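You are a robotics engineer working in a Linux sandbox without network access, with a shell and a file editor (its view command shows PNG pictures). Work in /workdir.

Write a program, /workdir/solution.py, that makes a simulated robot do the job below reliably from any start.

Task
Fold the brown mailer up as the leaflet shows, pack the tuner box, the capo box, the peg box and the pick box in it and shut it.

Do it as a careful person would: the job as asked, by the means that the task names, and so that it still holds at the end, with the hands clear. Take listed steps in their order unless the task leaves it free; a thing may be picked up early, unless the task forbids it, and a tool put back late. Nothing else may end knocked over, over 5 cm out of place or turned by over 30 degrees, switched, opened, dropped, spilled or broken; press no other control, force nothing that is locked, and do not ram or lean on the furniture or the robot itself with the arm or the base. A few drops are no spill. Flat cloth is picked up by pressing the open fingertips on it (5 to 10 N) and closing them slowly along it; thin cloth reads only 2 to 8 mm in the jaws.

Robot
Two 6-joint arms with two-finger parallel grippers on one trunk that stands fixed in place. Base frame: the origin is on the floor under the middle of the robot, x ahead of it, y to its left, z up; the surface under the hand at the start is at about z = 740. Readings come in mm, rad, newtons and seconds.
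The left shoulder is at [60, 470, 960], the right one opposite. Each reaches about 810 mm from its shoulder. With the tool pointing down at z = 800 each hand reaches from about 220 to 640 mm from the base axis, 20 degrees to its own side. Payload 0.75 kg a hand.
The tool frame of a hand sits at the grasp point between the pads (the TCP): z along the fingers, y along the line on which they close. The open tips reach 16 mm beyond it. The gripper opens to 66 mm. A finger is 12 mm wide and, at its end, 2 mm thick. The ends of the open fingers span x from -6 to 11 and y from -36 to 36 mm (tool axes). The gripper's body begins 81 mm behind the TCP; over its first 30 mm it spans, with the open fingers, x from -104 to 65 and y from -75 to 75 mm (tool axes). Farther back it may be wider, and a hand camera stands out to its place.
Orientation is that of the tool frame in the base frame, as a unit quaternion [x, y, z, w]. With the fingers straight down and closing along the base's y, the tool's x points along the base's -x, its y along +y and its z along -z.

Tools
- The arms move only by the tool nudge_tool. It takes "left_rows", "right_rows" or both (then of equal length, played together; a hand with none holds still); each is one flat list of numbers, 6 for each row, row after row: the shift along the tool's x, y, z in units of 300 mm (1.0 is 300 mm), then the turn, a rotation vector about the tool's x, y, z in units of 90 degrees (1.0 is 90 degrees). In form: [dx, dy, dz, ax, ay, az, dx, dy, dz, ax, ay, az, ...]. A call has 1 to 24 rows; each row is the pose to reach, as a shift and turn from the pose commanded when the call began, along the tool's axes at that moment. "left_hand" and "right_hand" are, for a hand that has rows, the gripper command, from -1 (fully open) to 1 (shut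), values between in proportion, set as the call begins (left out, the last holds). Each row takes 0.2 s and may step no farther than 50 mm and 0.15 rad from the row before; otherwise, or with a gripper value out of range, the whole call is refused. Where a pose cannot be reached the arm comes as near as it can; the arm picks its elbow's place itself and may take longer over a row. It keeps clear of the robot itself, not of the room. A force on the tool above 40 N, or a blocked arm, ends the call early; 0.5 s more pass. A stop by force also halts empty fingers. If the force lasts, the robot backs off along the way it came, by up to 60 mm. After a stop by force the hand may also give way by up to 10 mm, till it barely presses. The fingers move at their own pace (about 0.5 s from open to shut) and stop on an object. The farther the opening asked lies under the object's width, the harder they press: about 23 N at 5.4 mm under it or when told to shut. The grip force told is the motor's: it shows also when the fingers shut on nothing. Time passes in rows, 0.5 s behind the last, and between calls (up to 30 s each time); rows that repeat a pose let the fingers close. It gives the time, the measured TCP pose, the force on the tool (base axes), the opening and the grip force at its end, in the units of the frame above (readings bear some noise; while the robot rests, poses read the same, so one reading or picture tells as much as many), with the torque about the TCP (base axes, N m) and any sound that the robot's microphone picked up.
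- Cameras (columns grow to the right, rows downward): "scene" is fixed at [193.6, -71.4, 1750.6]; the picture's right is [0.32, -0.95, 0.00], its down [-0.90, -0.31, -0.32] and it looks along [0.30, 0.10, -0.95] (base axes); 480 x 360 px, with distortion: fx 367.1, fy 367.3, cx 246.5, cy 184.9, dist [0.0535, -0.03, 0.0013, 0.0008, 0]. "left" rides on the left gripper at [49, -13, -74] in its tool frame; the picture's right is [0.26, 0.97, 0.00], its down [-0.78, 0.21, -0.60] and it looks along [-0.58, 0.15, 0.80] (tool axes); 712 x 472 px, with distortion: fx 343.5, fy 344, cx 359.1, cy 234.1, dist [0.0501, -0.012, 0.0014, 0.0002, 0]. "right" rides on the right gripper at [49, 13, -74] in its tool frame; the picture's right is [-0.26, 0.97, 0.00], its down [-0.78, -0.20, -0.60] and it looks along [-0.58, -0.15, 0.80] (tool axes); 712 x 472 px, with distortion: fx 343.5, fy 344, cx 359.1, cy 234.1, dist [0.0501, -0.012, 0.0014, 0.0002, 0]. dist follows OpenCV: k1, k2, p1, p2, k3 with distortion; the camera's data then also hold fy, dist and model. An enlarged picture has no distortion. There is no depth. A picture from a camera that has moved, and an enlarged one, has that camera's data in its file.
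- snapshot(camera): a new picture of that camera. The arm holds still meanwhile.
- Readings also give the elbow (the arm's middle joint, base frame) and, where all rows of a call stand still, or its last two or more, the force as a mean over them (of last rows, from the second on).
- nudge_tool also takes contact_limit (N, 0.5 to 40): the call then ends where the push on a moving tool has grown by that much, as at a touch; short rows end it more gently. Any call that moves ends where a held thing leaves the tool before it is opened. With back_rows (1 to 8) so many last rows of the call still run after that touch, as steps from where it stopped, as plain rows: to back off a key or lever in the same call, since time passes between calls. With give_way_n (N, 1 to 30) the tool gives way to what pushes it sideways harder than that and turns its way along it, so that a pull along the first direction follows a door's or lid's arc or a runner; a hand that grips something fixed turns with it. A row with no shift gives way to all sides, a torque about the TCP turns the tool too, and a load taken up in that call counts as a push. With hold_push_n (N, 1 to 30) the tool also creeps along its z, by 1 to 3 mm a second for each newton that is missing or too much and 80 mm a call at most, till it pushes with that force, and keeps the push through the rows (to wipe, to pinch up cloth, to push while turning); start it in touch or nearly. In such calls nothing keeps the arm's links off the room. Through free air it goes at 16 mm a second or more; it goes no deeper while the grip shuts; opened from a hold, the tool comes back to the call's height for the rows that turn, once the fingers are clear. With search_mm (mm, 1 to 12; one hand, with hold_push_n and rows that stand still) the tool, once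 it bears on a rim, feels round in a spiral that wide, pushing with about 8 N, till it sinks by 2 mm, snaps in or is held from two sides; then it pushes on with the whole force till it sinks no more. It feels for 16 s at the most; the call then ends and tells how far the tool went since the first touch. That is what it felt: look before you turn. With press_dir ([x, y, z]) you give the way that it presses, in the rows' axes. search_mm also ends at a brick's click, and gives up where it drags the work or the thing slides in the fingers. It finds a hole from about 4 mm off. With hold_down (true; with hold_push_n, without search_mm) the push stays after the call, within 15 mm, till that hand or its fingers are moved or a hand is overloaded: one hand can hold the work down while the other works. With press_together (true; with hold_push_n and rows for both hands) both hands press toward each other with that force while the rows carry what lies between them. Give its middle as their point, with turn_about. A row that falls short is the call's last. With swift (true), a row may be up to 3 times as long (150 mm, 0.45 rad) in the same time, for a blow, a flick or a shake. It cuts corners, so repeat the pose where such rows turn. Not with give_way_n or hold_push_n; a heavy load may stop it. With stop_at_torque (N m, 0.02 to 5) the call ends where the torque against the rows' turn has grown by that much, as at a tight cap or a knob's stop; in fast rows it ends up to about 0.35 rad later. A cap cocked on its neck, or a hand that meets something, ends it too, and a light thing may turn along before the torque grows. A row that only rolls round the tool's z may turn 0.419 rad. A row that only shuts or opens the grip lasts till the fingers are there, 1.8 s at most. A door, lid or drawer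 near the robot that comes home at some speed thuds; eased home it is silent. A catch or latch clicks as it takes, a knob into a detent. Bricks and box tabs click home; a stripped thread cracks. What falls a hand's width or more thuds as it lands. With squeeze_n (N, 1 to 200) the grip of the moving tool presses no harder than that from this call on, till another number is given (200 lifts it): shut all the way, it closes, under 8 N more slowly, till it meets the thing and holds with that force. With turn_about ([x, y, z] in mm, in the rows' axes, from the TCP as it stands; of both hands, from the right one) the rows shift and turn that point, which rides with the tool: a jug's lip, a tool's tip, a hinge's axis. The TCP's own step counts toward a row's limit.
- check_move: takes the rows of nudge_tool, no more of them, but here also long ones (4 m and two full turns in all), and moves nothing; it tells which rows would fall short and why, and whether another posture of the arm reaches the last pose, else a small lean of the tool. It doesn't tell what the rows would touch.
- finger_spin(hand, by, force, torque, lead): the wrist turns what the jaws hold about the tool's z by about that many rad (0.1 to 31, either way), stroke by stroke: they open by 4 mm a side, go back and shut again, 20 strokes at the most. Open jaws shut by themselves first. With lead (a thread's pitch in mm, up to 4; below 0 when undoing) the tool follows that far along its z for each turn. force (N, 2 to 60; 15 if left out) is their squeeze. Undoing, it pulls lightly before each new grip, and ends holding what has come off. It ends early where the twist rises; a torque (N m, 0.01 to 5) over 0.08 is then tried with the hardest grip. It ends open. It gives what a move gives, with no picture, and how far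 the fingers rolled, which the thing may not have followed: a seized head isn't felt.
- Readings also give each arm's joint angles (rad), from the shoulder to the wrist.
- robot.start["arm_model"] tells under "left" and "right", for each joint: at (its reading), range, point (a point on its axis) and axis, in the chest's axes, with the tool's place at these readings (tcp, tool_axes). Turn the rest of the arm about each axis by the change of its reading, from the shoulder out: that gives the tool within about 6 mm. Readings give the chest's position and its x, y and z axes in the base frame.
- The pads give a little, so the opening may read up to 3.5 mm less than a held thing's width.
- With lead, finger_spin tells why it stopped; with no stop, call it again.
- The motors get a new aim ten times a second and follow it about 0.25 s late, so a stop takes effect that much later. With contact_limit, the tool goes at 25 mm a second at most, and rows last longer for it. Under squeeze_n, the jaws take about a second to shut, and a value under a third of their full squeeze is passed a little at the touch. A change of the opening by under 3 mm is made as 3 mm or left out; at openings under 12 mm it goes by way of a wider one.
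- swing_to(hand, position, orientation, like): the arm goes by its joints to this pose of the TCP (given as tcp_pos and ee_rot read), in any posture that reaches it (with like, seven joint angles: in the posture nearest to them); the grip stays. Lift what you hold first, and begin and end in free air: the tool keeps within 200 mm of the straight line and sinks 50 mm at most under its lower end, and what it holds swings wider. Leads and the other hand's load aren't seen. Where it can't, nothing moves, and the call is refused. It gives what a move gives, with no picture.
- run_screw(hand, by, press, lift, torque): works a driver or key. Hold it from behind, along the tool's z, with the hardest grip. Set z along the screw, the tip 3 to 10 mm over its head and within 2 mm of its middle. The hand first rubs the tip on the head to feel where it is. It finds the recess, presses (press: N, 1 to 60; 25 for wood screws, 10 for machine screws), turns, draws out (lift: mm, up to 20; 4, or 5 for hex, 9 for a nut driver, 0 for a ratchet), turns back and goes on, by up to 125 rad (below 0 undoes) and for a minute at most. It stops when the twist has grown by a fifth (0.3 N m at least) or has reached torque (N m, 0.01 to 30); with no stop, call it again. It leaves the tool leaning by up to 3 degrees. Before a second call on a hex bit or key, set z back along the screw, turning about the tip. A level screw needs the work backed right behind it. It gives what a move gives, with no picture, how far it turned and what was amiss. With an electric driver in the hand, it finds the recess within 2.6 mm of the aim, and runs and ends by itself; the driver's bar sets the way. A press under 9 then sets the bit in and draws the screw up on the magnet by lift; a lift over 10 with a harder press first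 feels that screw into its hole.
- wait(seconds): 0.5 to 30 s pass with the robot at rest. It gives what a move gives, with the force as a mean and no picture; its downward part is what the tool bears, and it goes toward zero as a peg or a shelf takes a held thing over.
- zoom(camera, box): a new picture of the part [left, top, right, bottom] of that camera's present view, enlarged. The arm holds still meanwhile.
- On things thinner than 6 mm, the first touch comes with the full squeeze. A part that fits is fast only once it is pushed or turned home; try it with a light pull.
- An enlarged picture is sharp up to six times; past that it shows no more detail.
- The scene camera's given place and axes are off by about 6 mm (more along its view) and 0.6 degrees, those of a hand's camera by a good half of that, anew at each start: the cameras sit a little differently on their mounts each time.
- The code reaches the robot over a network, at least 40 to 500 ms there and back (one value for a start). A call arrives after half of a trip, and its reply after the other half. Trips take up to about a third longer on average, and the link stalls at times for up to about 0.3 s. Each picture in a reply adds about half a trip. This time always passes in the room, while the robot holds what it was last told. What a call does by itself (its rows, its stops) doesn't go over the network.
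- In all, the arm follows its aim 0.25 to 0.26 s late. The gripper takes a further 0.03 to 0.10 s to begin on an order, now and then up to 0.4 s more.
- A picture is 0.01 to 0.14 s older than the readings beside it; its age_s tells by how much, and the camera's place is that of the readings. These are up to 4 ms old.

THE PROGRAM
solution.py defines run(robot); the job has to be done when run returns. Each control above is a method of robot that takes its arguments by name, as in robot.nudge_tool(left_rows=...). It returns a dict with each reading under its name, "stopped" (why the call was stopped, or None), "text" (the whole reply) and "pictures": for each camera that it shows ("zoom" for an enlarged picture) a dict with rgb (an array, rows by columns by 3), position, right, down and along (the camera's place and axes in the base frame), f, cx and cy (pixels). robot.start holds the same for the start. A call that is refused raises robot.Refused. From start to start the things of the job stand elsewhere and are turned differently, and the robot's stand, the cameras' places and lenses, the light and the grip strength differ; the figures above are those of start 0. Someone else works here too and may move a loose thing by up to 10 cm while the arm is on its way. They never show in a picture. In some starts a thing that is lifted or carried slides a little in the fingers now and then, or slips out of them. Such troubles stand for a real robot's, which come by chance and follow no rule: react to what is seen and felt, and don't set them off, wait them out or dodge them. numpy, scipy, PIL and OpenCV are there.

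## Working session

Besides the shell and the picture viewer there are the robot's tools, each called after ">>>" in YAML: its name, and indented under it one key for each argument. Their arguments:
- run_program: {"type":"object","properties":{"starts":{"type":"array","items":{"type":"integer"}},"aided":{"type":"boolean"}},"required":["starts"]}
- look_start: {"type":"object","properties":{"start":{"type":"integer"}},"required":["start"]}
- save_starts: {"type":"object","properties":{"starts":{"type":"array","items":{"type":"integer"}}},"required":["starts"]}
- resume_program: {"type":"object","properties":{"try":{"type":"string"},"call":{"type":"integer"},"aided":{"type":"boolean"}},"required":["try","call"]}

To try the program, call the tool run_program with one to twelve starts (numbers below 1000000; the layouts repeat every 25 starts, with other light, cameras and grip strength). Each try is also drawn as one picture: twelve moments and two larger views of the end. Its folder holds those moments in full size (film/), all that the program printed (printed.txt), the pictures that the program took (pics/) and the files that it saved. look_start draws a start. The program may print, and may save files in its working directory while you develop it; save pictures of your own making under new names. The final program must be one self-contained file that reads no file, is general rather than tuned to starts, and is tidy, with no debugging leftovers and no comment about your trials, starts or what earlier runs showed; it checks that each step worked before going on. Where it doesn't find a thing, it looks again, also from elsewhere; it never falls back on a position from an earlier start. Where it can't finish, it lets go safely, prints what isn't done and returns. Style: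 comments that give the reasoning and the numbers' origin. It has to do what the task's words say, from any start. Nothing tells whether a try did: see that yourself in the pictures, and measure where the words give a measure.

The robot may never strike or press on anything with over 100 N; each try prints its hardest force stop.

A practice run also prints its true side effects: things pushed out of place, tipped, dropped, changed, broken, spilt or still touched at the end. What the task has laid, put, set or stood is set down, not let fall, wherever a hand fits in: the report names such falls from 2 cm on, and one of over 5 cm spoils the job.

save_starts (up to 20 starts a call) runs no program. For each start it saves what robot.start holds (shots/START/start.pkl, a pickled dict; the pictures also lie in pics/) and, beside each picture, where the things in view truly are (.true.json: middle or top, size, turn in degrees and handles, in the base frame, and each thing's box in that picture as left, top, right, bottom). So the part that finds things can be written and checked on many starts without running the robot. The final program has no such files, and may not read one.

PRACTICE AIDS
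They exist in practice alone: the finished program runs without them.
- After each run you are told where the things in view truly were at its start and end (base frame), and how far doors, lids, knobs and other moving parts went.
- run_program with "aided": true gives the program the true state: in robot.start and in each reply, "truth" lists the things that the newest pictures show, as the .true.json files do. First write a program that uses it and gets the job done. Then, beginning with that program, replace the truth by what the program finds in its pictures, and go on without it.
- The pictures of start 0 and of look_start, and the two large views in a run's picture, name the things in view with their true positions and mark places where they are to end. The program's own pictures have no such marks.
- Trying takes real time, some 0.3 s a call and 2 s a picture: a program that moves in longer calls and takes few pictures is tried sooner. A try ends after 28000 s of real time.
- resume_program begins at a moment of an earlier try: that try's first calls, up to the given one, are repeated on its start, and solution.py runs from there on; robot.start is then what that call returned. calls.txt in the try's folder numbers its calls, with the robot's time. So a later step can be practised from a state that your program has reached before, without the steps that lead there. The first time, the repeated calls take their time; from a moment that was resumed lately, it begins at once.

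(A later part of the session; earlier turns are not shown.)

>>> run_program:
  starts: [40,46,47,48,49,50]
  aided: true

```text
start 40: the program ran to its end; ended at 1256 s after 487 calls; force stops 0; side effects: none; picture: runs/105_start40/film.png
truly, at the start (base frame, mm): brown mailer middle [355.0, 20.0, 741.0], turned -122.0 degrees; tuner box middle [364.0, 298.0, 750.0], turned -91.0 degrees; brown mailer inside top [358.0, 18.0, 743.0], turned -122.0 degrees; capo box middle [560.0, 249.0, 749.0], turned -71.0 degrees; peg box middle [582.0, -216.0, 750.0], turned -81.0 degrees; pick box middle [498.0, -253.0, 749.0], turned -75.0 degrees; brown mailer left front ear middle [346.0, 161.0, 741.0], turned to -0.0 degrees (shut 90.0, open 0.0); brown mailer left wall top middle [437.0, 150.0, 741.0], turned to 0.0 degrees (shut 90.0, open 0.0); brown mailer left outer wall middle [420.0, 123.0, 741.0], turned to -0.0 degrees (shut 90.0, open 0.0); brown mailer left inner wall middle [454.0, 176.0, 741.0], turned to 0.0 degrees (shut 90.0, open 0.0); brown mailer front wall middle [284.0, 65.0, 741.0], turned to 0.0 degrees (shut 90.0, open 0.0); brown mailer left back ear middle [486.0, 72.0, 741.0], turned to 0.0 degrees (shut 90.0, open 0.0); brown mailer right back ear middle [364.0, -121.0, 741.0], turned to 0.0 degrees (shut 90.0, open 0.0); brown mailer right wall top middle [273.0, -110.0, 741.0], turned to 0.0 degrees (shut 90.0, open 0.0); brown mailer right inner wall middle [256.0, -137.0, 741.0], turned to 0.0 degrees (shut 90.0, open 0.0); brown mailer right outer wall middle [290.0, -83.0, 741.0], turned to -0.0 degrees (shut 90.0, open 0.0)
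truly, at the end (base frame, mm): brown mailer middle [450.0, -16.0, 741.0], turned -96.0 degrees; brown mailer right wall top middle [440.0, -106.0, 798.0], turned to 92.6 degrees (shut 90.0, open 0.0); brown mailer right front ear middle [409.0, -102.0, 769.0], turned to 89.5 degrees (shut 90.0, open 0.0); brown mailer right outer wall middle [440.0, -109.0, 770.0], turned to 89.5 degrees (shut 90.0, open 0.0); brown mailer right inner wall middle [441.0, -102.0, 770.0], turned to 86.6 degrees (shut 90.0, open 0.0); brown mailer right lid wing middle [442.0, -98.0, 775.0], turned to 88.9 degrees (shut 90.0, open 0.0); brown mailer left wall top middle [459.0, 74.0, 798.0], turned to 92.8 degrees (shut 90.0, open 0.0); brown mailer left front ear middle [428.0, 77.0, 769.0], turned to 89.5 degrees (shut 90.0, open 0.0); brown mailer left outer wall middle [459.0, 77.0, 770.0], turned to 89.5 degrees (shut 90.0, open 0.0); brown mailer left inner wall middle [458.0, 70.0, 770.0], turned to 86.5 degrees (shut 90.0, open 0.0); brown mailer left lid wing middle [459.0, 66.0, 775.0], turned to 88.8 degrees (shut 90.0, open 0.0)
truly, parts that move: brown mailer left front ear turns from 90 (shut) to 0 (open) degrees: -0 at the start, -30 to 149.9 on the way, 89.5 at the end; brown mailer left wall top turns from 90 (shut) to 0 (open) degrees: 0 at the start, -1 to 94.6 on the way, 92.8 at the end; brown mailer left outer wall turns from 90 (shut) to 0 (open) degrees: -0 at the start, -0.1 to 90.6 on the way, 89.5 at the end; brown mailer left inner wall turns from 90 (shut) to 0 (open) degrees: 0 at the start, -0.1 to 105.8 on the way, 86.5 at the end; brown mailer front wall turns from 90 (shut) to 0 (open) degrees: 0 at the start, 0 to 147.3 on the way, 89.2 at the end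; brown mailer left back ear turns from 90 (shut) to 0 (open) degrees: 0 at the start, -10.3 to 147.1 on the way, 89.5 at the end; brown mailer right back ear turns from 90 (shut) to 0 (open) degrees: 0 at the start, -24 to 147.7 on the way, 89.5 at the end; brown mailer right wall top turns from 90 (shut) to 0 (open) degrees: 0 at the start, -0.8 to 99.1 on the way, 92.6 at the end
.  -3.6  7.8] F [-6.  5.  5.] w 45.9 sq 0.0 back=91 flap=88 front=89 fER=90 inR=87 lid=92 outR=90 topR=93 wingL=89 wingR=89 @449,-16,-6
481 off l tip [-35.7 -59.6 122.9] lag [-1.1 -0.3  3.1] F [-2.  2. -2.] w 46.2 sq 0.1 back=91 flap=88 front=89 fER=90 inR=87 lid=92 outR=90 topL=93 topR=93 wingR=89 @450,-16,-6
487 TRACK/4 x=453.3 yaw=-5.6 y=-12.1 front=89 back=91 frontearR=90 backearR=90 frontearL=90 backearL=90 outerL=90 topL=90 innerL=90 outerR=90 topR=90 innerR=90 flap=89 lid=102 wingL=88 wingR=88 agree 0.65/0 0.65/25475 | TRUE fEL=90 fER=90 inL=86 inR=87 outL=90 outR=90 topL=93 topR=93 wingL=89 wingR=89 @450,-16,-6
== mark shut call 487
## shut 110s fEL=90 fER=90 inL=86 inR=87 outL=90 outR=90 topL=93 topR=93 wingL=89 wingR=89 @450,-16,-6



                                                                                                                                                                                                                                                                                                                                                                                                                                                                                                                                                                                                                                                                                                                                                                                                                                                                                                                                                                                                                                                                                                                                                                                                                                                                                                           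                                                                                                                                                                                                                                                 
get_ready@45 make_room@93 make_end_walls@172 make_ears@222 make_left@298 make_right@364 fill@429 make_flap@450 shut@487
back=91 bEL=90 bER=90 flap=88 front=89 fEL=90 fER=90 inL=86 inR=87 lid=92 outL=90 outR=90 topL=93 topR=93 wingL=89 wingR=89

start 46: the program ran to its end; ended at 1374 s after 475 calls; force stops 0; side effects: none; picture: runs/105_start46/film.png
truly, at the start (base frame, mm): brown mailer middle [330.0, 50.0, 741.0], turned -79.0 degrees; tuner box middle [402.0, 321.0, 750.0], turned -89.0 degrees; brown mailer inside top [334.0, 51.0, 743.0], turned -79.0 degrees; capo box middle [598.0, 339.0, 749.0], turned -102.0 degrees; peg box middle [623.0, -234.0, 750.0], turned -65.0 degrees; pick box middle [461.0, -251.0, 749.0], turned -104.0 degrees; brown mailer right outer wall middle [353.0, -70.0, 741.0], turned to -0.0 degrees (shut 90.0, open 0.0); brown mailer right wall top middle [359.0, -101.0, 741.0], turned to 0.0 degrees (shut 90.0, open 0.0); brown mailer right inner wall middle [364.0, -132.0, 741.0], turned to 0.0 degrees (shut 90.0, open 0.0); brown mailer right front ear middle [270.0, -77.0, 741.0], turned to -0.0 degrees (shut 90.0, open 0.0); brown mailer right back ear middle [432.0, -47.0, 741.0], turned to 0.0 degrees (shut 90.0, open 0.0); brown mailer front wall middle [248.0, 35.0, 741.0], turned to 0.0 degrees (shut 90.0, open 0.0); brown mailer left back ear middle [390.0, 178.0, 741.0], turned to 0.0 degrees (shut 90.0, open 0.0); brown mailer back wall middle [413.0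, 66.0, 741.0], turned to -0.0 degrees (shut 90.0, open 0.0); brown mailer left lid wing middle [476.0, 182.0, 741.0], turned to 0.0 degrees (shut 90.0, open 0.0); brown mailer left inner wall middle [296.0, 232.0, 741.0], turned to 0.0 degrees (shut 90.0, open 0.0)
truly, at the end (base frame, mm): brown mailer middle [454.0, -18.0, 741.0], turned -94.0 degrees; brown mailer right wall top middle [448.0, -108.0, 798.0], turned to 92.6 degrees (shut 90.0, open 0.0); brown mailer right outer wall middle [447.0, -111.0, 770.0], turned to 89.5 degrees (shut 90.0, open 0.0); brown mailer right inner wall middle [448.0, -104.0, 770.0], turned to 86.7 degrees (shut 90.0, open 0.0); brown mailer right lid wing middle [449.0, -100.0, 775.0], turned to 88.9 degrees (shut 90.0, open 0.0); brown mailer left wall top middle [461.0, 72.0, 798.0], turned to 93.0 degrees (shut 90.0, open 0.0); brown mailer left outer wall middle [462.0, 75.0, 770.0], turned to 89.5 degrees (shut 90.0, open 0.0); brown mailer left inner wall middle [461.0, 68.0, 770.0], turned to 86.3 degrees (shut 90.0, open 0.0); brown mailer left lid wing middle [461.0, 64.0, 775.0], turned to 88.9 degrees (shut 90.0, open 0.0)
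truly, parts that move: brown mailer right outer wall turns from 90 (shut) to 0 (open) degrees: -0 at the start, -0.2 to 90.4 on the way, 89.5 at the end; brown mailer right wall top turns from 90 (shut) to 0 (open) degrees: 0 at the start, -0.8 to 99 on the way, 92.6 at the end; brown mailer right inner wall turns from 90 (shut) to 0 (open) degrees: 0 at the start, -0.1 to 108.1 on the way, 86.7 at the end; brown mailer right front ear turns from 90 (shut) to 0 (open) degrees: -0 at the start, -32.5 to 148.7 on the way, 89.5 at the end; brown mailer right back ear turns from 90 (shut) to 0 (open) degrees: 0 at the start, -22.5 to 145.4 on the way, 89.5 at the end; brown mailer front wall turns from 90 (shut) to 0 (open) degrees: 0 at the start, 0 to 147.9 on the way, 89.2 at the end; brown mailer left back ear turns from 90 (shut) to 0 (open) degrees: 0 at the start, -9.4 to 146.3 on the way, 89.5 at the end; brown mailer back wall turns from 90 (shut) to 0 (open) degrees: -0 at the start, -0.1 to 145.8 on the way, 91.2 at the end
6.2] F [-10.  12.   5.] w 45.9 sq 0.1 back=91 flap=88 front=89 inR=87 lid=91 outR=90 topL=93 topR=93 wingL=89 wingR=89 @454,-18,-4
469 off l tip [-36.  -58.5 119.5] lag [-0.8 -1.5  6.5] F [ 12. -13.  -0.] w 46.2 sq 0.0 back=91 flap=88 front=89 inR=87 lid=91 outR=90 topL=93 topR=93 wingL=89 wingR=89 @454,-18,-4
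475 TRACK/4 x=454.3 yaw=-4.0 y=-16.6 front=89 back=91 frontearR=90 backearR=90 frontearL=90 backearL=90 outerL=90 topL=90 innerL=90 outerR=90 topR=90 innerR=90 flap=89 lid=102 wingL=88 wingR=88 agree 0.55/0 0.61/16940 | TRUE bEL=90 fEL=90 inL=86 inR=87 outL=90 outR=90 topL=93 topR=93 wingL=89 wingR=89 @454,-18,-4
== mark shut call 475
## shut 123s bEL=90 fEL=90 inL=86 inR=87 outL=90 outR=90 topL=93 topR=93 wingL=89 wingR=89 @454,-18,-4



                                                                                                                                                                                                                                                                                                                                                                                                                                                                                                                                                                                                                                                                                                                                                                                                                                                                                                                                                                                                                                                                                                                                                                                                                                                                                                                                                                                                                                                                                                                                                            
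get_ready@45 make_room@87 make_end_walls@166 make_ears@216 make_left@289 make_right@352 fill@417 make_flap@438 shut@475
back=91 bEL=90 bER=90 flap=88 front=89 fEL=90 fER=90 inL=86 inR=87 lid=91 outL=90 outR=90 topL=93 topR=93 wingL=89 wingR=89

start 47: the program ran to its end; ended at 1302 s after 474 calls; force stops 0; side effects: none; picture: runs/105_start47/film.png
truly, at the start (base frame, mm): brown mailer middle [340.0, 112.0, 741.0], turned -95.0 degrees; tuner box middle [501.0, 324.0, 750.0], turned -116.0 degrees; brown mailer inside top [344.0, 112.0, 743.0], turned -95.0 degrees; capo box middle [598.0, 289.0, 749.0], turned -63.0 degrees; peg box middle [631.0, -152.0, 750.0], turned -101.0 degrees; pick box middle [421.0, -277.0, 749.0], turned -106.0 degrees; brown mailer right inner wall middle [325.0, -72.0, 741.0], turned to 0.0 degrees (shut 90.0, open 0.0); brown mailer right wall top middle [328.0, -41.0, 741.0], turned to 0.0 degrees (shut 90.0, open 0.0); brown mailer right outer wall middle [330.0, -9.0, 741.0], turned to -0.0 degrees (shut 90.0, open 0.0); brown mailer right back ear middle [413.0, -8.0, 741.0], turned to 0.0 degrees (shut 90.0, open 0.0); brown mailer right front ear middle [249.0, 5.0, 741.0], turned to -0.0 degrees (shut 90.0, open 0.0); brown mailer front wall middle [256.0, 119.0, 741.0], turned to 0.0 degrees (shut 90.0, open 0.0); brown mailer left outer wall middle [350.0, 234.0, 741.0], turned to -0.0 degrees (shut 90.0, open 0.0); brown mailer left front ear middle [267.0, 233.0, 741.0], turned to -0.0 degrees (shut 90.0, open 0.0); brown mailer left wall top middle [352.0, 266.0, 741.0], turned to 0.0 degrees (shut 90.0, open 0.0); brown mailer back wall middle [424.0, 106.0, 741.0], turned to -0.0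 degrees (shut 90.0, open 0.0)
truly, at the end (base frame, mm): brown mailer middle [453.0, -13.0, 741.0], turned -97.0 degrees; brown mailer right wall top middle [442.0, -102.0, 798.0], turned to 92.9 degrees (shut 90.0, open 0.0); brown mailer right front ear middle [411.0, -98.0, 769.0], turned to 89.5 degrees (shut 90.0, open 0.0); brown mailer right outer wall middle [442.0, -105.0, 770.0], turned to 89.5 degrees (shut 90.0, open 0.0); brown mailer right inner wall middle [442.0, -98.0, 770.0], turned to 86.4 degrees (shut 90.0, open 0.0); brown mailer right lid wing middle [443.0, -94.0, 775.0], turned to 88.9 degrees (shut 90.0, open 0.0); brown mailer left wall top middle [464.0, 77.0, 798.0], turned to 92.7 degrees (shut 90.0, open 0.0); brown mailer left outer wall middle [465.0, 80.0, 770.0], turned to 89.5 degrees (shut 90.0, open 0.0); brown mailer left inner wall middle [464.0, 73.0, 770.0], turned to 86.5 degrees (shut 90.0, open 0.0); brown mailer left lid wing middle [464.0, 69.0, 775.0], turned to 88.9 degrees (shut 90.0, open 0.0)
truly, parts that move: brown mailer right inner wall turns from 90 (shut) to 0 (open) degrees: 0 at the start, -0.1 to 105 on the way, 86.4 at the end; brown mailer right wall top turns from 90 (shut) to 0 (open) degrees: 0 at the start, -0.7 to 99 on the way, 92.9 at the end; brown mailer right outer wall turns from 90 (shut) to 0 (open) degrees: -0 at the start, -0.2 to 90.4 on the way, 89.5 at the end; brown mailer right back ear turns from 90 (shut) to 0 (open) degrees: 0 at the start, -22.8 to 147.2 on the way, 89.5 at the end; brown mailer right front ear turns from 90 (shut) to 0 (open) degrees: -0 at the start, -27.9 to 148.7 on the way, 89.5 at the end; brown mailer front wall turns from 90 (shut) to 0 (open) degrees: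 0 at the start, 0 to 146.9 on the way, 89.1 at the end; brown mailer left outer wall turns from 90 (shut) to 0 (open) degrees: -0 at the start, -0.1 to 90.5 on the way, 89.5 at the end; brown mailer left front ear turns from 90 (shut) to 0 (open) degrees: -0 at the start, -27.9 to 147.9 on the way, 89.5 at the end
 -3.8  8.6] F [-7.  7.  4.] w 44.9 sq 0.1 back=91 flap=88 front=89 fER=90 inR=86 lid=91 outR=90 topR=93 wingL=89 wingR=89 @453,-12,-7
468 off l tip [-37.3 -59.8 120.6] lag [ 0.5 -0.1  5.4] F [ 8. -9. -1.] w 44.9 sq 0.0 back=91 flap=88 front=89 fER=90 inR=86 lid=91 outR=90 topL=93 topR=93 wingR=89 @453,-13,-7
474 TRACK/4 x=451.7 yaw=-6.8 y=-10.4 front=89 back=91 frontearR=90 backearR=90 frontearL=90 backearL=90 outerL=90 topL=90 innerL=90 outerR=90 topR=90 innerR=90 flap=97 lid=86 wingL=88 wingR=88 agree 0.71/4495 0.62/22361 | TRUE fEL=90 fER=90 inL=86 inR=86 outL=90 outR=90 topL=93 topR=93 wingL=89 wingR=89 @453,-13,-7
== mark shut call 474
## shut 117s fEL=90 fER=90 inL=86 inR=86 outL=90 outR=90 topL=93 topR=93 wingL=89 wingR=89 @453,-13,-7



                                                                                                                                                                                                                                                                                                                                                                                                                                                                                                                                                                                                                                                                                                                                                                                                                                                                                                                                                                                                                                                                                                                                                                                                                                                                                                                                                                                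                                                                                                                                                                            
get_ready@45 make_room@85 make_end_walls@158 make_ears@208 make_left@282 make_right@351 fill@416 make_flap@437 shut@474
back=91 bEL=90 bER=90 flap=88 front=89 fEL=90 fER=90 inL=86 inR=86 lid=91 outL=90 outR=90 topL=93 topR=93 wingL=89 wingR=89

start 48: the program ran to its end; ended at 1320 s after 502 calls; force stops 0; side effects: none; picture: runs/105_start48/film.png
truly, at the start (base frame, mm): brown mailer middle [315.0, 67.0, 741.0], turned -86.0 degrees; tuner box middle [417.0, 280.0, 750.0], turned -86.0 degrees; brown mailer inside top [319.0, 67.0, 743.0], turned -86.0 degrees; capo box middle [564.0, 343.0, 749.0], turned -101.0 degrees; peg box middle [691.0, -220.0, 750.0], turned -122.0 degrees; pick box middle [445.0, -181.0, 749.0], turned -111.0 degrees; brown mailer left lid wing middle [475.0, 181.0, 741.0], turned to 0.0 degrees (shut 90.0, open 0.0); brown mailer left back ear middle [389.0, 187.0, 741.0], turned to 0.0 degrees (shut 90.0, open 0.0); brown mailer left inner wall middle [302.0, 252.0, 741.0], turned to 0.0 degrees (shut 90.0, open 0.0); brown mailer left wall top middle [304.0, 220.0, 741.0], turned to 0.0 degrees (shut 90.0, open 0.0); brown mailer left outer wall middle [306.0, 189.0, 741.0], turned to -0.0 degrees (shut 90.0, open 0.0); brown mailer right outer wall middle [324.0, -55.0, 741.0], turned to -0.0 degrees (shut 90.0, open 0.0); brown mailer right front ear middle [241.0, -53.0, 741.0], turned to -0.0 degrees (shut 90.0, open 0.0); brown mailer right wall top middle [326.0, -87.0, 741.0], turned to 0.0 degrees (shut 90.0, open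 0.0); brown mailer right inner wall middle [328.0, -118.0, 741.0], turned to 0.0 degrees (shut 90.0, open 0.0); brown mailer lid middle [481.0, 79.0, 741.0], turned to -0.0 degrees (shut 90.0, open 0.0)
truly, at the end (base frame, mm): brown mailer middle [456.0, -16.0, 741.0], turned -96.0 degrees; brown mailer right wall top middle [447.0, -106.0, 798.0], turned to 93.1 degrees (shut 90.0, open 0.0); brown mailer right outer wall middle [447.0, -109.0, 770.0], turned to 89.5 degrees (shut 90.0, open 0.0); brown mailer right inner wall middle [448.0, -102.0, 770.0], turned to 86.2 degrees (shut 90.0, open 0.0); brown mailer right lid wing middle [449.0, -98.0, 775.0], turned to 88.9 degrees (shut 90.0, open 0.0); brown mailer left wall top middle [465.0, 74.0, 798.0], turned to 90.6 degrees (shut 90.0, open 0.0); brown mailer left outer wall middle [465.0, 77.0, 770.0], turned to 89.5 degrees (shut 90.0, open 0.0); brown mailer left inner wall middle [464.0, 70.0, 770.0], turned to 88.7 degrees (shut 90.0, open 0.0); brown mailer left lid wing middle [465.0, 66.0, 775.0], turned to 88.9 degrees (shut 90.0, open 0.0)
truly, parts that move: brown mailer left lid wing turns from 90 (shut) to 0 (open) degrees: 0 at the start, 0 to 89.6 on the way, 88.9 at the end; brown mailer left back ear turns from 90 (shut) to 0 (open) degrees: 0 at the start, -7.7 to 146.6 on the way, 89.5 at the end; brown mailer left inner wall turns from 90 (shut) to 0 (open) degrees: 0 at the start, -0.1 to 106.5 on the way, 88.7 at the end; brown mailer left wall top turns from 90 (shut) to 0 (open) degrees: 0 at the start, -1 to 92.5 on the way, 90.6 at the end; brown mailer left outer wall turns from 90 (shut) to 0 (open) degrees: -0 at the start, -0.1 to 90.5 on the way, 89.5 at the end; brown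 mailer right outer wall turns from 90 (shut) to 0 (open) degrees: -0 at the start, -0.4 to 90.4 on the way, 89.5 at the end; brown mailer right front ear turns from 90 (shut) to 0 (open) degrees: -0 at the start, -40.9 to 147.3 on the way, 89.5 at the end; brown mailer right wall top turns from 90 (shut) to 0 (open) degrees: 0 at the start, -1.1 to 99 on the way, 93.1 at the end
 lag [ 2.9 -2.1  6.1] F [ 7. -8.  8.] w 43.7 sq 0.0 back=91 flap=88 front=89 inR=86 lid=92 outR=90 topL=91 topR=93 wingL=89 wingR=89 @456,-16,-5
496 off l tip [-36.9 -58.5 119. ] lag [ 0.1 -1.5  7. ] F [ 14. -15.  -1.] w 44.1 sq 0.0 back=91 flap=88 front=89 inR=86 lid=92 outR=90 topL=91 topR=93 wingL=89 wingR=89 @456,-16,-6
502 TRACK/4 x=455.1 yaw=-5.3 y=-17.1 front=89 back=91 frontearR=90 backearR=90 frontearL=90 backearL=90 outerL=90 topL=90 innerL=90 outerR=90 topR=90 innerR=90 flap=89 lid=101 wingL=88 wingR=88 agree 0.64/0 0.59/19352 | TRUE fEL=90 inL=89 inR=86 outL=90 outR=90 topL=91 topR=93 wingL=89 wingR=89 @456,-16,-6
== mark shut call 502
## shut 109s fEL=90 inL=89 inR=86 outL=90 outR=90 topL=91 topR=93 wingL=89 wingR=89 @456,-16,-6



                                                                                                                                                                                                                                                                                                                                                                                                                                                                                                                                                                                                                                                                                                                                                                                                                                                                                                                                                                                                                                                                                                                                                                                                                                                                                                              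                                                                                                                                                                                                                                              
get_ready@45 make_room@91 make_end_walls@164 make_ears@214 make_left@287 make_right@350 fill@445 make_flap@466 shut@502
back=91 bEL=90 bER=90 flap=88 front=89 fEL=90 fER=90 inL=89 inR=86 lid=92 outL=90 outR=90 topL=91 topR=93 wingL=89 wingR=89

start 49: the program ran to its end; ended at 1235 s after 473 calls; force stops 0; side effects: none; picture: runs/105_start49/film.png
truly, at the start (base frame, mm): brown mailer middle [313.0, 78.0, 741.0], turned -97.0 degrees; tuner box middle [453.0, 307.0, 750.0], turned -82.0 degrees; brown mailer inside top [317.0, 77.0, 743.0], turned -97.0 degrees; capo box middle [533.0, 317.0, 749.0], turned -103.0 degrees; peg box middle [599.0, -218.0, 750.0], turned -50.0 degrees; pick box middle [400.0, -249.0, 749.0], turned -82.0 degrees; brown mailer right inner wall middle [291.0, -106.0, 741.0], turned to 0.0 degrees (shut 90.0, open 0.0); brown mailer right wall top middle [294.0, -75.0, 741.0], turned to 0.0 degrees (shut 90.0, open 0.0); brown mailer left wall top middle [332.0, 231.0, 741.0], turned to 0.0 degrees (shut 90.0, open 0.0); brown mailer left outer wall middle [328.0, 199.0, 741.0], turned to -0.0 degrees (shut 90.0, open 0.0); brown mailer right back ear middle [381.0, -46.0, 741.0], turned to 0.0 degrees (shut 90.0, open 0.0); brown mailer right outer wall middle [298.0, -43.0, 741.0], turned to -0.0 degrees (shut 90.0, open 0.0); brown mailer left inner wall middle [336.0, 262.0, 741.0], turned to 0.0 degrees (shut 90.0, open 0.0); brown mailer left back ear middle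 [409.0, 181.0, 741.0], turned to 0.0 degrees (shut 90.0, open 0.0); brown mailer left front ear middle [245.0, 202.0, 741.0], turned to -0.0 degrees (shut 90.0, open 0.0); brown mailer right lid wing middle [467.0, -45.0, 741.0], turned to 0.0 degrees (shut 90.0, open 0.0)
truly, at the end (base frame, mm): brown mailer right wall top middle [456.0, -108.0, 798.0], turned to 91.6 degrees (shut 90.0, open 0.0); brown mailer right outer wall middle [456.0, -112.0, 770.0], turned to 89.5 degrees (shut 90.0, open 0.0); brown mailer right inner wall middle [457.0, -105.0, 770.0], turned to 87.7 degrees (shut 90.0, open 0.0); brown mailer right lid wing middle [457.0, -101.0, 775.0], turned to 88.9 degrees (shut 90.0, open 0.0); brown mailer left wall top middle [467.0, 72.0, 798.0], turned to 93.0 degrees (shut 90.0, open 0.0); brown mailer left outer wall middle [468.0, 75.0, 770.0], turned to 89.5 degrees (shut 90.0, open 0.0); brown mailer left inner wall middle [467.0, 68.0, 770.0], turned to 86.4 degrees (shut 90.0, open 0.0); brown mailer left lid wing middle [467.0, 64.0, 775.0], turned to 88.8 degrees (shut 90.0, open 0.0)
truly, parts that move: brown mailer right inner wall turns from 90 (shut) to 0 (open) degrees: 0 at the start, -0.1 to 108.7 on the way, 87.7 at the end; brown mailer right wall top turns from 90 (shut) to 0 (open) degrees: 0 at the start, -1.7 to 98.3 on the way, 91.6 at the end; brown mailer left wall top turns from 90 (shut) to 0 (open) degrees: 0 at the start, -1.2 to 95.1 on the way, 93 at the end; brown mailer left outer wall turns from 90 (shut) to 0 (open) degrees: -0 at the start, -0.1 to 90.5 on the way, 89.5 at the end; brown mailer right back ear turns from 90 (shut) to 0 (open) degrees: 0 at the start, -24.9 to 144.9 on the way, 89.5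 at the end; brown mailer right outer wall turns from 90 (shut) to 0 (open) degrees: -0 at the start, -0.1 to 90.4 on the way, 89.5 at the end; brown mailer left inner wall turns from 90 (shut) to 0 (open) degrees: 0 at the start, 0 to 107.3 on the way, 86.4 at the end; brown mailer left back ear turns from 90 (shut) to 0 (open) degrees: 0 at the start, -10.8 to 147.2 on the way, 89.5 at the end
.1  56.7] lag [ 4.2 -1.9  6.7] F [-10.   9.   4.] w 45.2 sq 0.1 back=91 flap=88 front=89 inR=88 lid=91 outR=90 topL=93 topR=92 wingL=89 wingR=89 @462,-18,-4
467 off l tip [-36.7 -57.4 116.7] lag [-0.1 -2.5  9.3] F [ 16. -16.  -1.] w 45.5 sq 0.1 back=91 flap=88 front=89 inR=88 lid=91 outR=90 topL=93 topR=92 wingL=89 wingR=89 @462,-18,-4
473 TRACK/4 x=458.7 yaw=-3.9 y=-20.7 front=89 back=91 frontearR=90 backearR=90 frontearL=90 backearL=90 outerL=90 topL=90 innerL=90 outerR=90 topR=90 innerR=90 flap=89 lid=98 wingL=88 wingR=88 agree 0.67/1464 0.52/21201 | TRUE inL=86 inR=88 outL=90 outR=90 topL=93 topR=92 wingL=89 wingR=89 @462,-18,-4
== mark shut call 473
## shut 111s inL=86 inR=88 outL=90 outR=90 topL=93 topR=92 wingL=89 wingR=89 @462,-18,-4



                                                                                                                                                                                                                                                                                                                                                                                                                                                                                                                                                                                                                                                                                                                                                                                                                                                                                                                                                                                                                                                                                                                                                                                                                                                                                              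                                                                                                                                                                                                                                                              
get_ready@45 make_room@85 make_end_walls@158 make_ears@208 make_left@281 make_right@350 fill@415 make_flap@436 shut@473
back=91 bEL=90 bER=90 flap=88 front=89 fEL=90 fER=90 inL=86 inR=88 lid=91 outL=90 outR=90 topL=93 topR=92 wingL=89 wingR=89

start 50: the program ran to its end; ended at 1294 s after 477 calls; force stops 0; side effects: none; picture: runs/105_start50/film.png
truly, at the start (base frame, mm): brown mailer middle [350.0, 24.0, 741.0], turned -76.0 degrees; tuner box middle [464.0, 289.0, 750.0], turned -63.0 degrees; brown mailer inside top [354.0, 25.0, 743.0], turned -76.0 degrees; capo box middle [688.0, 256.0, 749.0], turned -87.0 degrees; peg box middle [553.0, -230.0, 750.0], turned -60.0 degrees; pick box middle [440.0, -233.0, 749.0], turned -106.0 degrees; brown mailer left outer wall middle [320.0, 142.0, 741.0], turned to -0.0 degrees (shut 90.0, open 0.0); brown mailer left wall top middle [312.0, 173.0, 741.0], turned to 0.0 degrees (shut 90.0, open 0.0); brown mailer left inner wall middle [304.0, 203.0, 741.0], turned to 0.0 degrees (shut 90.0, open 0.0); brown mailer right front ear middle [298.0, -107.0, 741.0], turned to -0.0 degrees (shut 90.0, open 0.0); brown mailer left front ear middle [242.0, 114.0, 741.0], turned to -0.0 degrees (shut 90.0, open 0.0); brown mailer left back ear middle [402.0, 155.0, 741.0], turned to 0.0 degrees (shut 90.0, open 0.0); brown mailer front wall middle [269.0, 3.0, 741.0], turned to 0.0 degrees (shut 90.0, open 0.0); brown mailer right outer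 wall middle [380.0, -94.0, 741.0], turned to -0.0 degrees (shut 90.0, open 0.0); brown mailer right wall top middle [388.0, -125.0, 741.0], turned to 0.0 degrees (shut 90.0, open 0.0); brown mailer back wall middle [432.0, 45.0, 741.0], turned to -0.0 degrees (shut 90.0, open 0.0)
truly, at the end (base frame, mm): brown mailer middle [456.0, -13.0, 741.0], turned -95.0 degrees; brown mailer right wall top middle [449.0, -102.0, 798.0], turned to 92.0 degrees (shut 90.0, open 0.0); brown mailer right front ear middle [418.0, -100.0, 769.0], turned to 89.5 degrees (shut 90.0, open 0.0); brown mailer right outer wall middle [449.0, -106.0, 770.0], turned to 89.5 degrees (shut 90.0, open 0.0); brown mailer right inner wall middle [449.0, -99.0, 770.0], turned to 87.3 degrees (shut 90.0, open 0.0); brown mailer right lid wing middle [450.0, -95.0, 775.0], turned to 88.9 degrees (shut 90.0, open 0.0); brown mailer left wall top middle [464.0, 77.0, 798.0], turned to 92.8 degrees (shut 90.0, open 0.0); brown mailer left front ear middle [433.0, 80.0, 769.0], turned to 89.5 degrees (shut 90.0, open 0.0); brown mailer left outer wall middle [464.0, 81.0, 770.0], turned to 89.5 degrees (shut 90.0, open 0.0); brown mailer left inner wall middle [464.0, 74.0, 770.0], turned to 86.5 degrees (shut 90.0, open 0.0); brown mailer left lid wing middle [464.0, 70.0, 775.0], turned to 88.9 degrees (shut 90.0, open 0.0)
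truly, parts that move: brown mailer left outer wall turns from 90 (shut) to 0 (open) degrees: -0 at the start, -0.1 to 90.5 on the way, 89.5 at the end; brown mailer left wall top turns from 90 (shut) to 0 (open) degrees: 0 at the start, -2.2 to 94.6 on the way, 92.8 at the end; brown mailer left inner wall turns from 90 (shut) to 0 (open) degrees: 0 at the start, -0.1 to 107.1 on the way, 86.5 at the end; brown mailer right front ear turns from 90 (shut) to 0 (open) degrees: -0 at the start, -32.7 to 146 on the way, 89.5 at the end; brown mailer left front ear turns from 90 (shut) to 0 (open) degrees: -0 at the start, -32.7 to 149.3 on the way, 89.5 at the end; brown mailer left back ear turns from 90 (shut) to 0 (open) degrees: 0 at the start, -10.8 to 147.2 on the way, 89.5 at the end; brown mailer front wall turns from 90 (shut) to 0 (open) degrees: 0 at the start, 0 to 147.9 on the way, 89.2 at the end; brown mailer right outer wall turns from 90 (shut) to 0 (open) degrees: -0 at the start, -0.2 to 90.4 on the way, 89.5 at the end
[ 9. -9.  7.] w 44.1 sq 0.1 back=91 flap=88 front=89 fER=90 inR=87 lid=92 outR=90 topR=92 wingL=89 wingR=89 @457,-13,-5
471 off l tip [-37.4 -58.9 121.6] lag [ 0.5 -1.   4.4] F [-5.  6. -4.] w 44.4 sq 0.0 back=91 flap=88 front=89 fER=90 inR=87 lid=92 outR=90 topL=93 topR=92 wingR=89 @456,-13,-5
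477 TRACK/4 x=455.3 yaw=-5.3 y=-15.8 front=89 back=91 frontearR=90 backearR=90 frontearL=90 backearL=90 outerL=90 topL=90 innerL=90 outerR=90 topR=90 innerR=90 flap=89 lid=106 wingL=88 wingR=88 agree 0.67/863 0.60/21885 | TRUE bEL=90 fEL=90 fER=90 inL=86 inR=87 outL=90 outR=90 topL=93 topR=92 wingL=89 wingR=89 @456,-13,-5
== mark shut call 477
## shut 115s bEL=90 fEL=90 fER=90 inL=86 inR=87 outL=90 outR=90 topL=93 topR=92 wingL=89 wingR=89 @456,-13,-5



                                                                                                                                                                                                                                                                                                                                                                                                                                                                                                                                                                                                                                                                                                                                                                                                                                                                                                                                                                                                                                                                                                                                                                                                                                                                                                                                                                                                                                                                                                                                                            
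get_ready@45 make_room@85 make_end_walls@170 make_ears@220 make_left@291 make_right@354 fill@419 make_flap@440 shut@477
back=91 bEL=90 bER=90 flap=88 front=89 fEL=90 fER=90 inL=86 inR=87 lid=92 outL=90 outR=90 topL=93 topR=92 wingL=89 wingR=89
```

```bash
cd /workdir/w; cat src/h_boxes.py
```

```text
from g_sides import *
# --------------------------------------------------------------------------
# The four boxes. Each has its size and a colour of its own (blue, yellow,
# green, red): a direction (degrees) in the plane of log(red / green) and
# log(green / blue), how far that may stray, and the least distance from
# grey. The mailer's brown lies at 50 to 68 degrees.
# --------------------------------------------------------------------------
BOXES = {'tuner box': ((34, 58, 20), -138, 22, 0.3), 'pick box': ((34, 52, 18), 83, 12, 0.45),
         'peg box': ((34, 58, 20), 146, 22, 0.22), 'capo box': ((34, 52, 18), 7, 16, 0.4)}
FAN = np.array([[cos(a), sin(a)] for a in range(0, 360, 15)])
CUBE = np.array([[u, v, z] for u in (-0.5, 0.5) for v in (-0.5, 0.5) for z in (-0.5, 0.5)])


class Box(namedtuple('Box', 'middle yaw size')):
    """A box at rest; its longer level edge runs along its own v."""

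    def axes(self):
        return rot_z(np.radians(self.yaw))

    def corners(self):
        return self.middle + (CUBE * self.size) @ self.axes().T


def find_box(sight, name, floor=TABLE, tolerance=0.8):
    """Fit a box's outline to the patch of its colour. Returns None if no patch fits.

    A tolerance of 3 also accepts a box that is half hidden, and only places it roughly."""
    (short, long, thin), hue, stray, least = BOXES[name]
    camera = sight.camera
    a, b = np.moveaxis(-np.diff(np.log(sight.colour + 0.025), axis=2), 2, 0)
    mask = (np.abs(wrap(np.arctan2(b, a) - np.radians(hue))) < np.radians(stray)) & (np.hypot(a, b) > least)
    mask = cv2.medianBlur((mask & (sight.colour.max(2) > 0.15)).astype(np.uint8), 3)
    # The print cuts the patch into pieces; join them.
    _, labels, stats, _ = cv2.connectedComponentsWithStats(cv2.dilate(mask, np.ones((7, 7), np.uint8)))
    best, found = tolerance, None
    for label in 1 + np.argsort(-stats[1:, cv2.CC_STAT_AREA])[:3]:
        pixels = np.argwhere((labels == label) & (mask > 0))[:, ::-1]
        extent = (pixels @ FAN.T).max(0) + 0.3
        ray = view_axes(camera) @ [*(pixels.mean(0) - [camera['cx'], camera['cy']]), camera['f']]
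        mm = (floor + thin / 2 - camera['position'][2]) / ray[2]            # the size of a pixel there
        guess = camera['position'] + mm * ray
        if mm < 0 or len(pixels) * mm ** 2 < 300 or not (150 < guess[0] < 850 and abs(guess[1]) < 600):
            continue
        # Lying flat is likelier than standing on an edge or on an end.
        for size, doubt in (((short, long, thin), 1), ((thin, long, short), 1.6), ((thin, short, long), 1.6)):
            def box(x):
                return Box(np.array([x[0], x[1], floor + size[2] / 2]), x[2], np.array(size, float))

            def misses(x):
                return mm * ((project(camera, box(x).corners()) @ FAN.T).max(0) + x[3] - extent)

            start = min(([*guess[:2], yaw, 0] for yaw in range(-90, 90, 15)), key=lambda x: np.abs(misses(x)).sum())
            fit = least_squares(misses, start, loss='soft_l1', bounds=([-np.inf] * 3 + [-1.5], [np.inf] * 3 + [1.5]))
            miss = np.abs(fit.fun).mean() * doubt / (1.2 + 0.3 * mm)
            if miss < best:
                best, found = miss, box(fit.x)
    return found


def holding(box, R, up=0, push=NO_PUSH):
    """The fingertips 10 mm below the top of a box, or `up` higher; R is given in the box's axes."""
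    axes = box.axes() @ R
    return Pose(box.middle + (box.size[2] / 2 - 10 + up) * UP - axes @ TIP, axes, push)


def packing_axes(u):
    """The farther back a place in the mailer lies, the more the hand has to lean away from the standing lid."""
    return leaning(0, np.interp(u, (-15, 26), (7, 29)), -V)


class Packer(Sides):

    def __init__(self, robot):
        super().__init__(robot)
        self.boxes, self.packed = {}, []

    def is_clear(self, pose):
        """Does the open hand keep off the robot's deck, the leaflet and the erected mailer?"""
        points = pose.p + HAND_POINTS @ pose.R.T
        u, v, z = self.mailer.local(points).T
        mailer = (np.abs(u) < 62) & (np.abs(v) < 100) & (z < 66) | (np.abs(u - 60) < 14) & (np.abs(v) < 135) & (z < 220)
        deck = (points[:, 0] < DECK_X + 15) & (points[:, 2] < DECK_Z + 15)
        # The leaflet leans back from just behind the farthest things.
        leaflet = points[:, 0] > max(620, pose.p[0] + 40) + 0.4 * (points[:, 2] - TABLE)
        return not (deck | leaflet | mailer & (self.mailer['back'] > 45)).any()

    def search_box(self, name):
        """Roughly where a box is: by the scene camera, else by the hands' cameras from several places."""
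        box = find_box(self.overview(), name, tolerance=3)
        for place in (None, (230, 300, 1030), (420, 260, 1030), (300, 60, 1040), (260, 520, 1030)):
            for side in HAND:
                if box is None and place:
                    self.swing({side: [(np.array(place) * [1.0, side, 1], DOWN)]})
                    box = find_box(self.hand_view(side), name, tolerance=3) or find_box(self.overview(), name, tolerance=3)
                    self.park(side)
                elif box is None:
                    box = find_box(self.hand_view(side), name, tolerance=3)
        if box is None:
            raise Trouble('the %s was not found' % name)
        return box

    def choose_grip(self, side, box, grips, route):
        """The first of the grips (a turn of the box's axes, the tool's axes in them) that allows the whole route."""
        for turn, R in grips:
            turned = box._replace(yaw=box.yaw + turn)
            grasp = holding(turned, R)
            way = [withdrawn(grasp, 80), withdrawn(grasp, 30), grasp, *route(turned, R)]
            q = self.arm[side].joints_for(grasp)
            if q is not None and q[2] > 0.45 and self.is_clear(grasp) and self.arm[side].posture_for(way) is not None:
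                return (turn, R), way
        return None, None

    def take_box(self, side, name, box, grips, route):
        """Look at the box from close by, then grip it. Returns the poses of its route, or None if that failed.

        Someone may move it while the arm is on its way, so the hand goes down only after a look
        that finds it within 15 mm and 0.25 rad of where it was expected."""
        arm = self.arm[side]
        for looks in range(5):
            grip, way = self.choose_grip(side, box, grips, route)
            if way is None:
                return None
            grips, across = [grip] + grips, box.size @ np.abs(grip[1][:, 1])
            if looks and steps_between(arm.aim(), way[0], 15, 0.25) == 1 and arm.can_follow(arm.wanted, [arm.aim()] + way):
                break
            self.swing({side: way}, jaws={side: OPEN})
            seen = find_box(self.hand_view(side), name, tolerance=3)
            if seen is None:
                return None
            box = seen._replace(yaw=box.yaw + (seen.yaw - box.yaw + 90) % 180 - 90)
            self.note(side, 'sees %s %s %.0f' % (name, box.middle, box.yaw))
        else:
            return None
        self.move({side: way[1:3]}, step=12)
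        self.note(side, 'down')
        if arm.pose()[0][2] < way[2].p[2] + 5:             # no fingertip has landed on it
            self.grip({side: SHUT}, squeeze_n=200)
            self.note(side, 'gripped')
            if abs(arm.width + 1 - across) < 4:
                return way[3:]
        self.let_go(side, OPEN)
        return None

    def let_go(self, side, width):
        """Open the jaws this far and draw back along the fingers."""
        self.grip({side: width})
        now = self.arm[side].aim()
        self.move({side: [moved(now, 0), withdrawn(now, 80)]}, step=16)

    def carry_box(self, side, route):
        """Take the gripped box along its route and set it down. Returns whether it stayed in the fingers."""
        width = self.arm[side].width
        for part, step in ((route[:-2], 22), (route[-2:], 10)):
            self.move({side: part}, step=step, turn=0.11)
            self.note(side, 'carried')
            if self.arm[side].width < width - 6:
                self.let_go(side, OPEN)
                return False
        self.let_go(side, min(width + (5 if width > 45 else 12), OPEN))
        return True

    def set_aside(self, name, box):
        """Move a box to its side of the table, out of the panels' way and within easy reach."""
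        side = LEFT if box.middle[1] > 0 else RIGHT
        others = np.array([other.middle for n, other in self.boxes.items() if n != name])
        places = [np.array([x, y * side, box.middle[2]]) for y in (405, 490) for x in (400, 500)]
        # The first place that leaves room for the open fingers (78 mm between middles), else the freest.
        place = max(places, key=lambda p: min(78, np.linalg.norm(others - p, axis=1).min()))

        def route(start, R):
            end = start._replace(middle=place, yaw=180 * np.round(start.yaw / 180))
            return [holding(start, R, 30), holding(end, R, 30), holding(end, R, 8), holding(end, R, 0, -1.5 * UP)]

        # Across the box is the safer grip; leaning back adds reach.
        grips = [(turn, rot_z(np.radians(way)) @ leaning(0, back, jaws))
                 for back in (0, 18, 30, 37, 42) for way in (90, 0) for jaws in (V, -V) for turn in (0, 180)]
        way = self.take_box(side, name, box, grips, route)
        done = way is not None and self.carry_box(side, way)
        self.park(side)
        if done:
            self.boxes[name] = box._replace(middle=place, yaw=0)
        return done

    def clear_table(self):
        """The panels and the hands that fold them need the table up to 345 mm each side."""
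        self.boxes = {name: self.search_box(name) for name in BOXES}
        for name in sorted(BOXES, key=lambda n: self.boxes[n].middle[0]):
            for attempt in range(5):
                if attempt:
                    self.boxes[name] = self.search_box(name)
                x, y, _ = self.boxes[name].middle
                if abs(y) > 345 and x < 540 or self.set_aside(name, self.boxes[name]):
                    break
            else:
                raise Trouble('the %s could not be moved out of the way' % name)

    def put_in(self, side, name, box, u, v):
        """Set a box down in the mailer, its long edges along v. Returns whether that worked."""
        R = packing_axes(u)
        # Only if a box has slipped and fallen into this place does the next one go on top of it.
        under = [self.mailer.local(self.boxes[n].corners()) for n in self.packed]
        floor = max([CARD] + [c[:, 2].max() for c in under if (c[:, :2].min(0) < [u + 15, v + 26]).all() and (c[:, :2].max(0) > [u - 15, v - 26]).all()])

        def route(start, R):
            """15 mm over the walls, coming in from the side, past the front of the standing lid."""
            def over(u, v, z, push=NO_PUSH):
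                middle = self.mailer.point([u, v, z + start.size[2] / 2])
                return holding(start._replace(middle=middle, yaw=self.mailer['yaw']), R, 0, push)

            return [holding(start, R, 78), over(-30, 150 * side, 78), over(u - 5, v, 75), over(u, v, floor + 25), over(u, v, floor, -1.5 * UP)]

        way = self.take_box(side, name, box, [(0, R), (180, R)], route)
        if way is None or not self.carry_box(side, way):
            return False
        told = box._replace(middle=self.mailer.point([u, v, floor + box.size[2] / 2]), yaw=self.mailer['yaw'])
        self.boxes[name] = find_box(self.hand_view(side), name, TABLE + floor) or told
        self.note(side, 'put %s at %s' % (name, self.mailer.local(self.boxes[name].middle)))
        return True

    def push_box(self, side, name, goal):
        """Push a packed box along v with the shut fingertips, which fit in closer to a wall than open ones."""
        box = self.boxes[name]
        u, v, z = self.mailer.local(box.middle)
        R, way = packing_axes(u), np.sign(goal - v)

        def behind(v, gap, push=0):
            return self.at(side, (u, side * (v - way * (box.size[1] / 2 + 6.5 + gap)), z + 1), R, push=push * side * way * V)

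        self.move({side: [withdrawn(behind(v, 8), 40), behind(v, 8)]}, step=14, jaws={side: SHUT})
        self.move({side: [behind(goal, 0, 0.3)]}, step=6)
        self.note(side, 'pushed')
        self.move({side: [behind(goal, 6), withdrawn(behind(goal, 6), 85)]}, step=16)
        self.boxes[name] = box._replace(middle=self.mailer.point([u, goal, z]))

    def leave(self, side):
        """Park a hand; from over the mailer it first goes out past the front of the standing lid."""
        p, R, _ = self.arm[side].aim()
        if np.abs(self.mailer.local(p)[:2]).max() < 150:
            self.move({side: [(self.mailer.point([-35, 150 * side, 125]), R)]}, step=25)
        self.park(side)

    def is_inside(self, box):
        return (np.abs(self.mailer.local(box.middle)[:2]) < [WALL_U - 8, OUTER_V - 15]).all()

    def pack(self):
        """Two rows of two. Open fingers only fit near the middle, so a row's first box is then pushed outward."""
        for u, v, goal in ((26, 17, 41), (26, -22, None), (-15, -17, -41), (-15, 22, None))[len(self.packed):]:
            name = max((n for n in BOXES if n not in self.packed), key=lambda n: (self.boxes[n].middle[1] * v > 0, self.boxes[n].middle[0]))
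            for attempt in range(6):
                box = self.boxes[name] = self.search_box(name) if attempt else self.boxes[name]
                if self.is_inside(box):
                    break
                side = LEFT if box.middle[1] > 0 else RIGHT
                if attempt in (2, 4) or box.middle[0] > 600:       # lies badly for packing: lay it anew
                    self.set_aside(name, box)
                    continue
                done = self.put_in(side, name, box, u, v)
                if done and goal:
                    self.push_box(side, name, goal)
                self.leave(side)
                # Inside, the walls may hide it; but if it was lost on the way, it lies in plain view.
                if done and self.is_inside(find_box(self.overview(), name) or self.boxes[name]):
                    break
            else:
                raise Trouble('the %s could not be packed' % name)
            self.packed.append(name)
```

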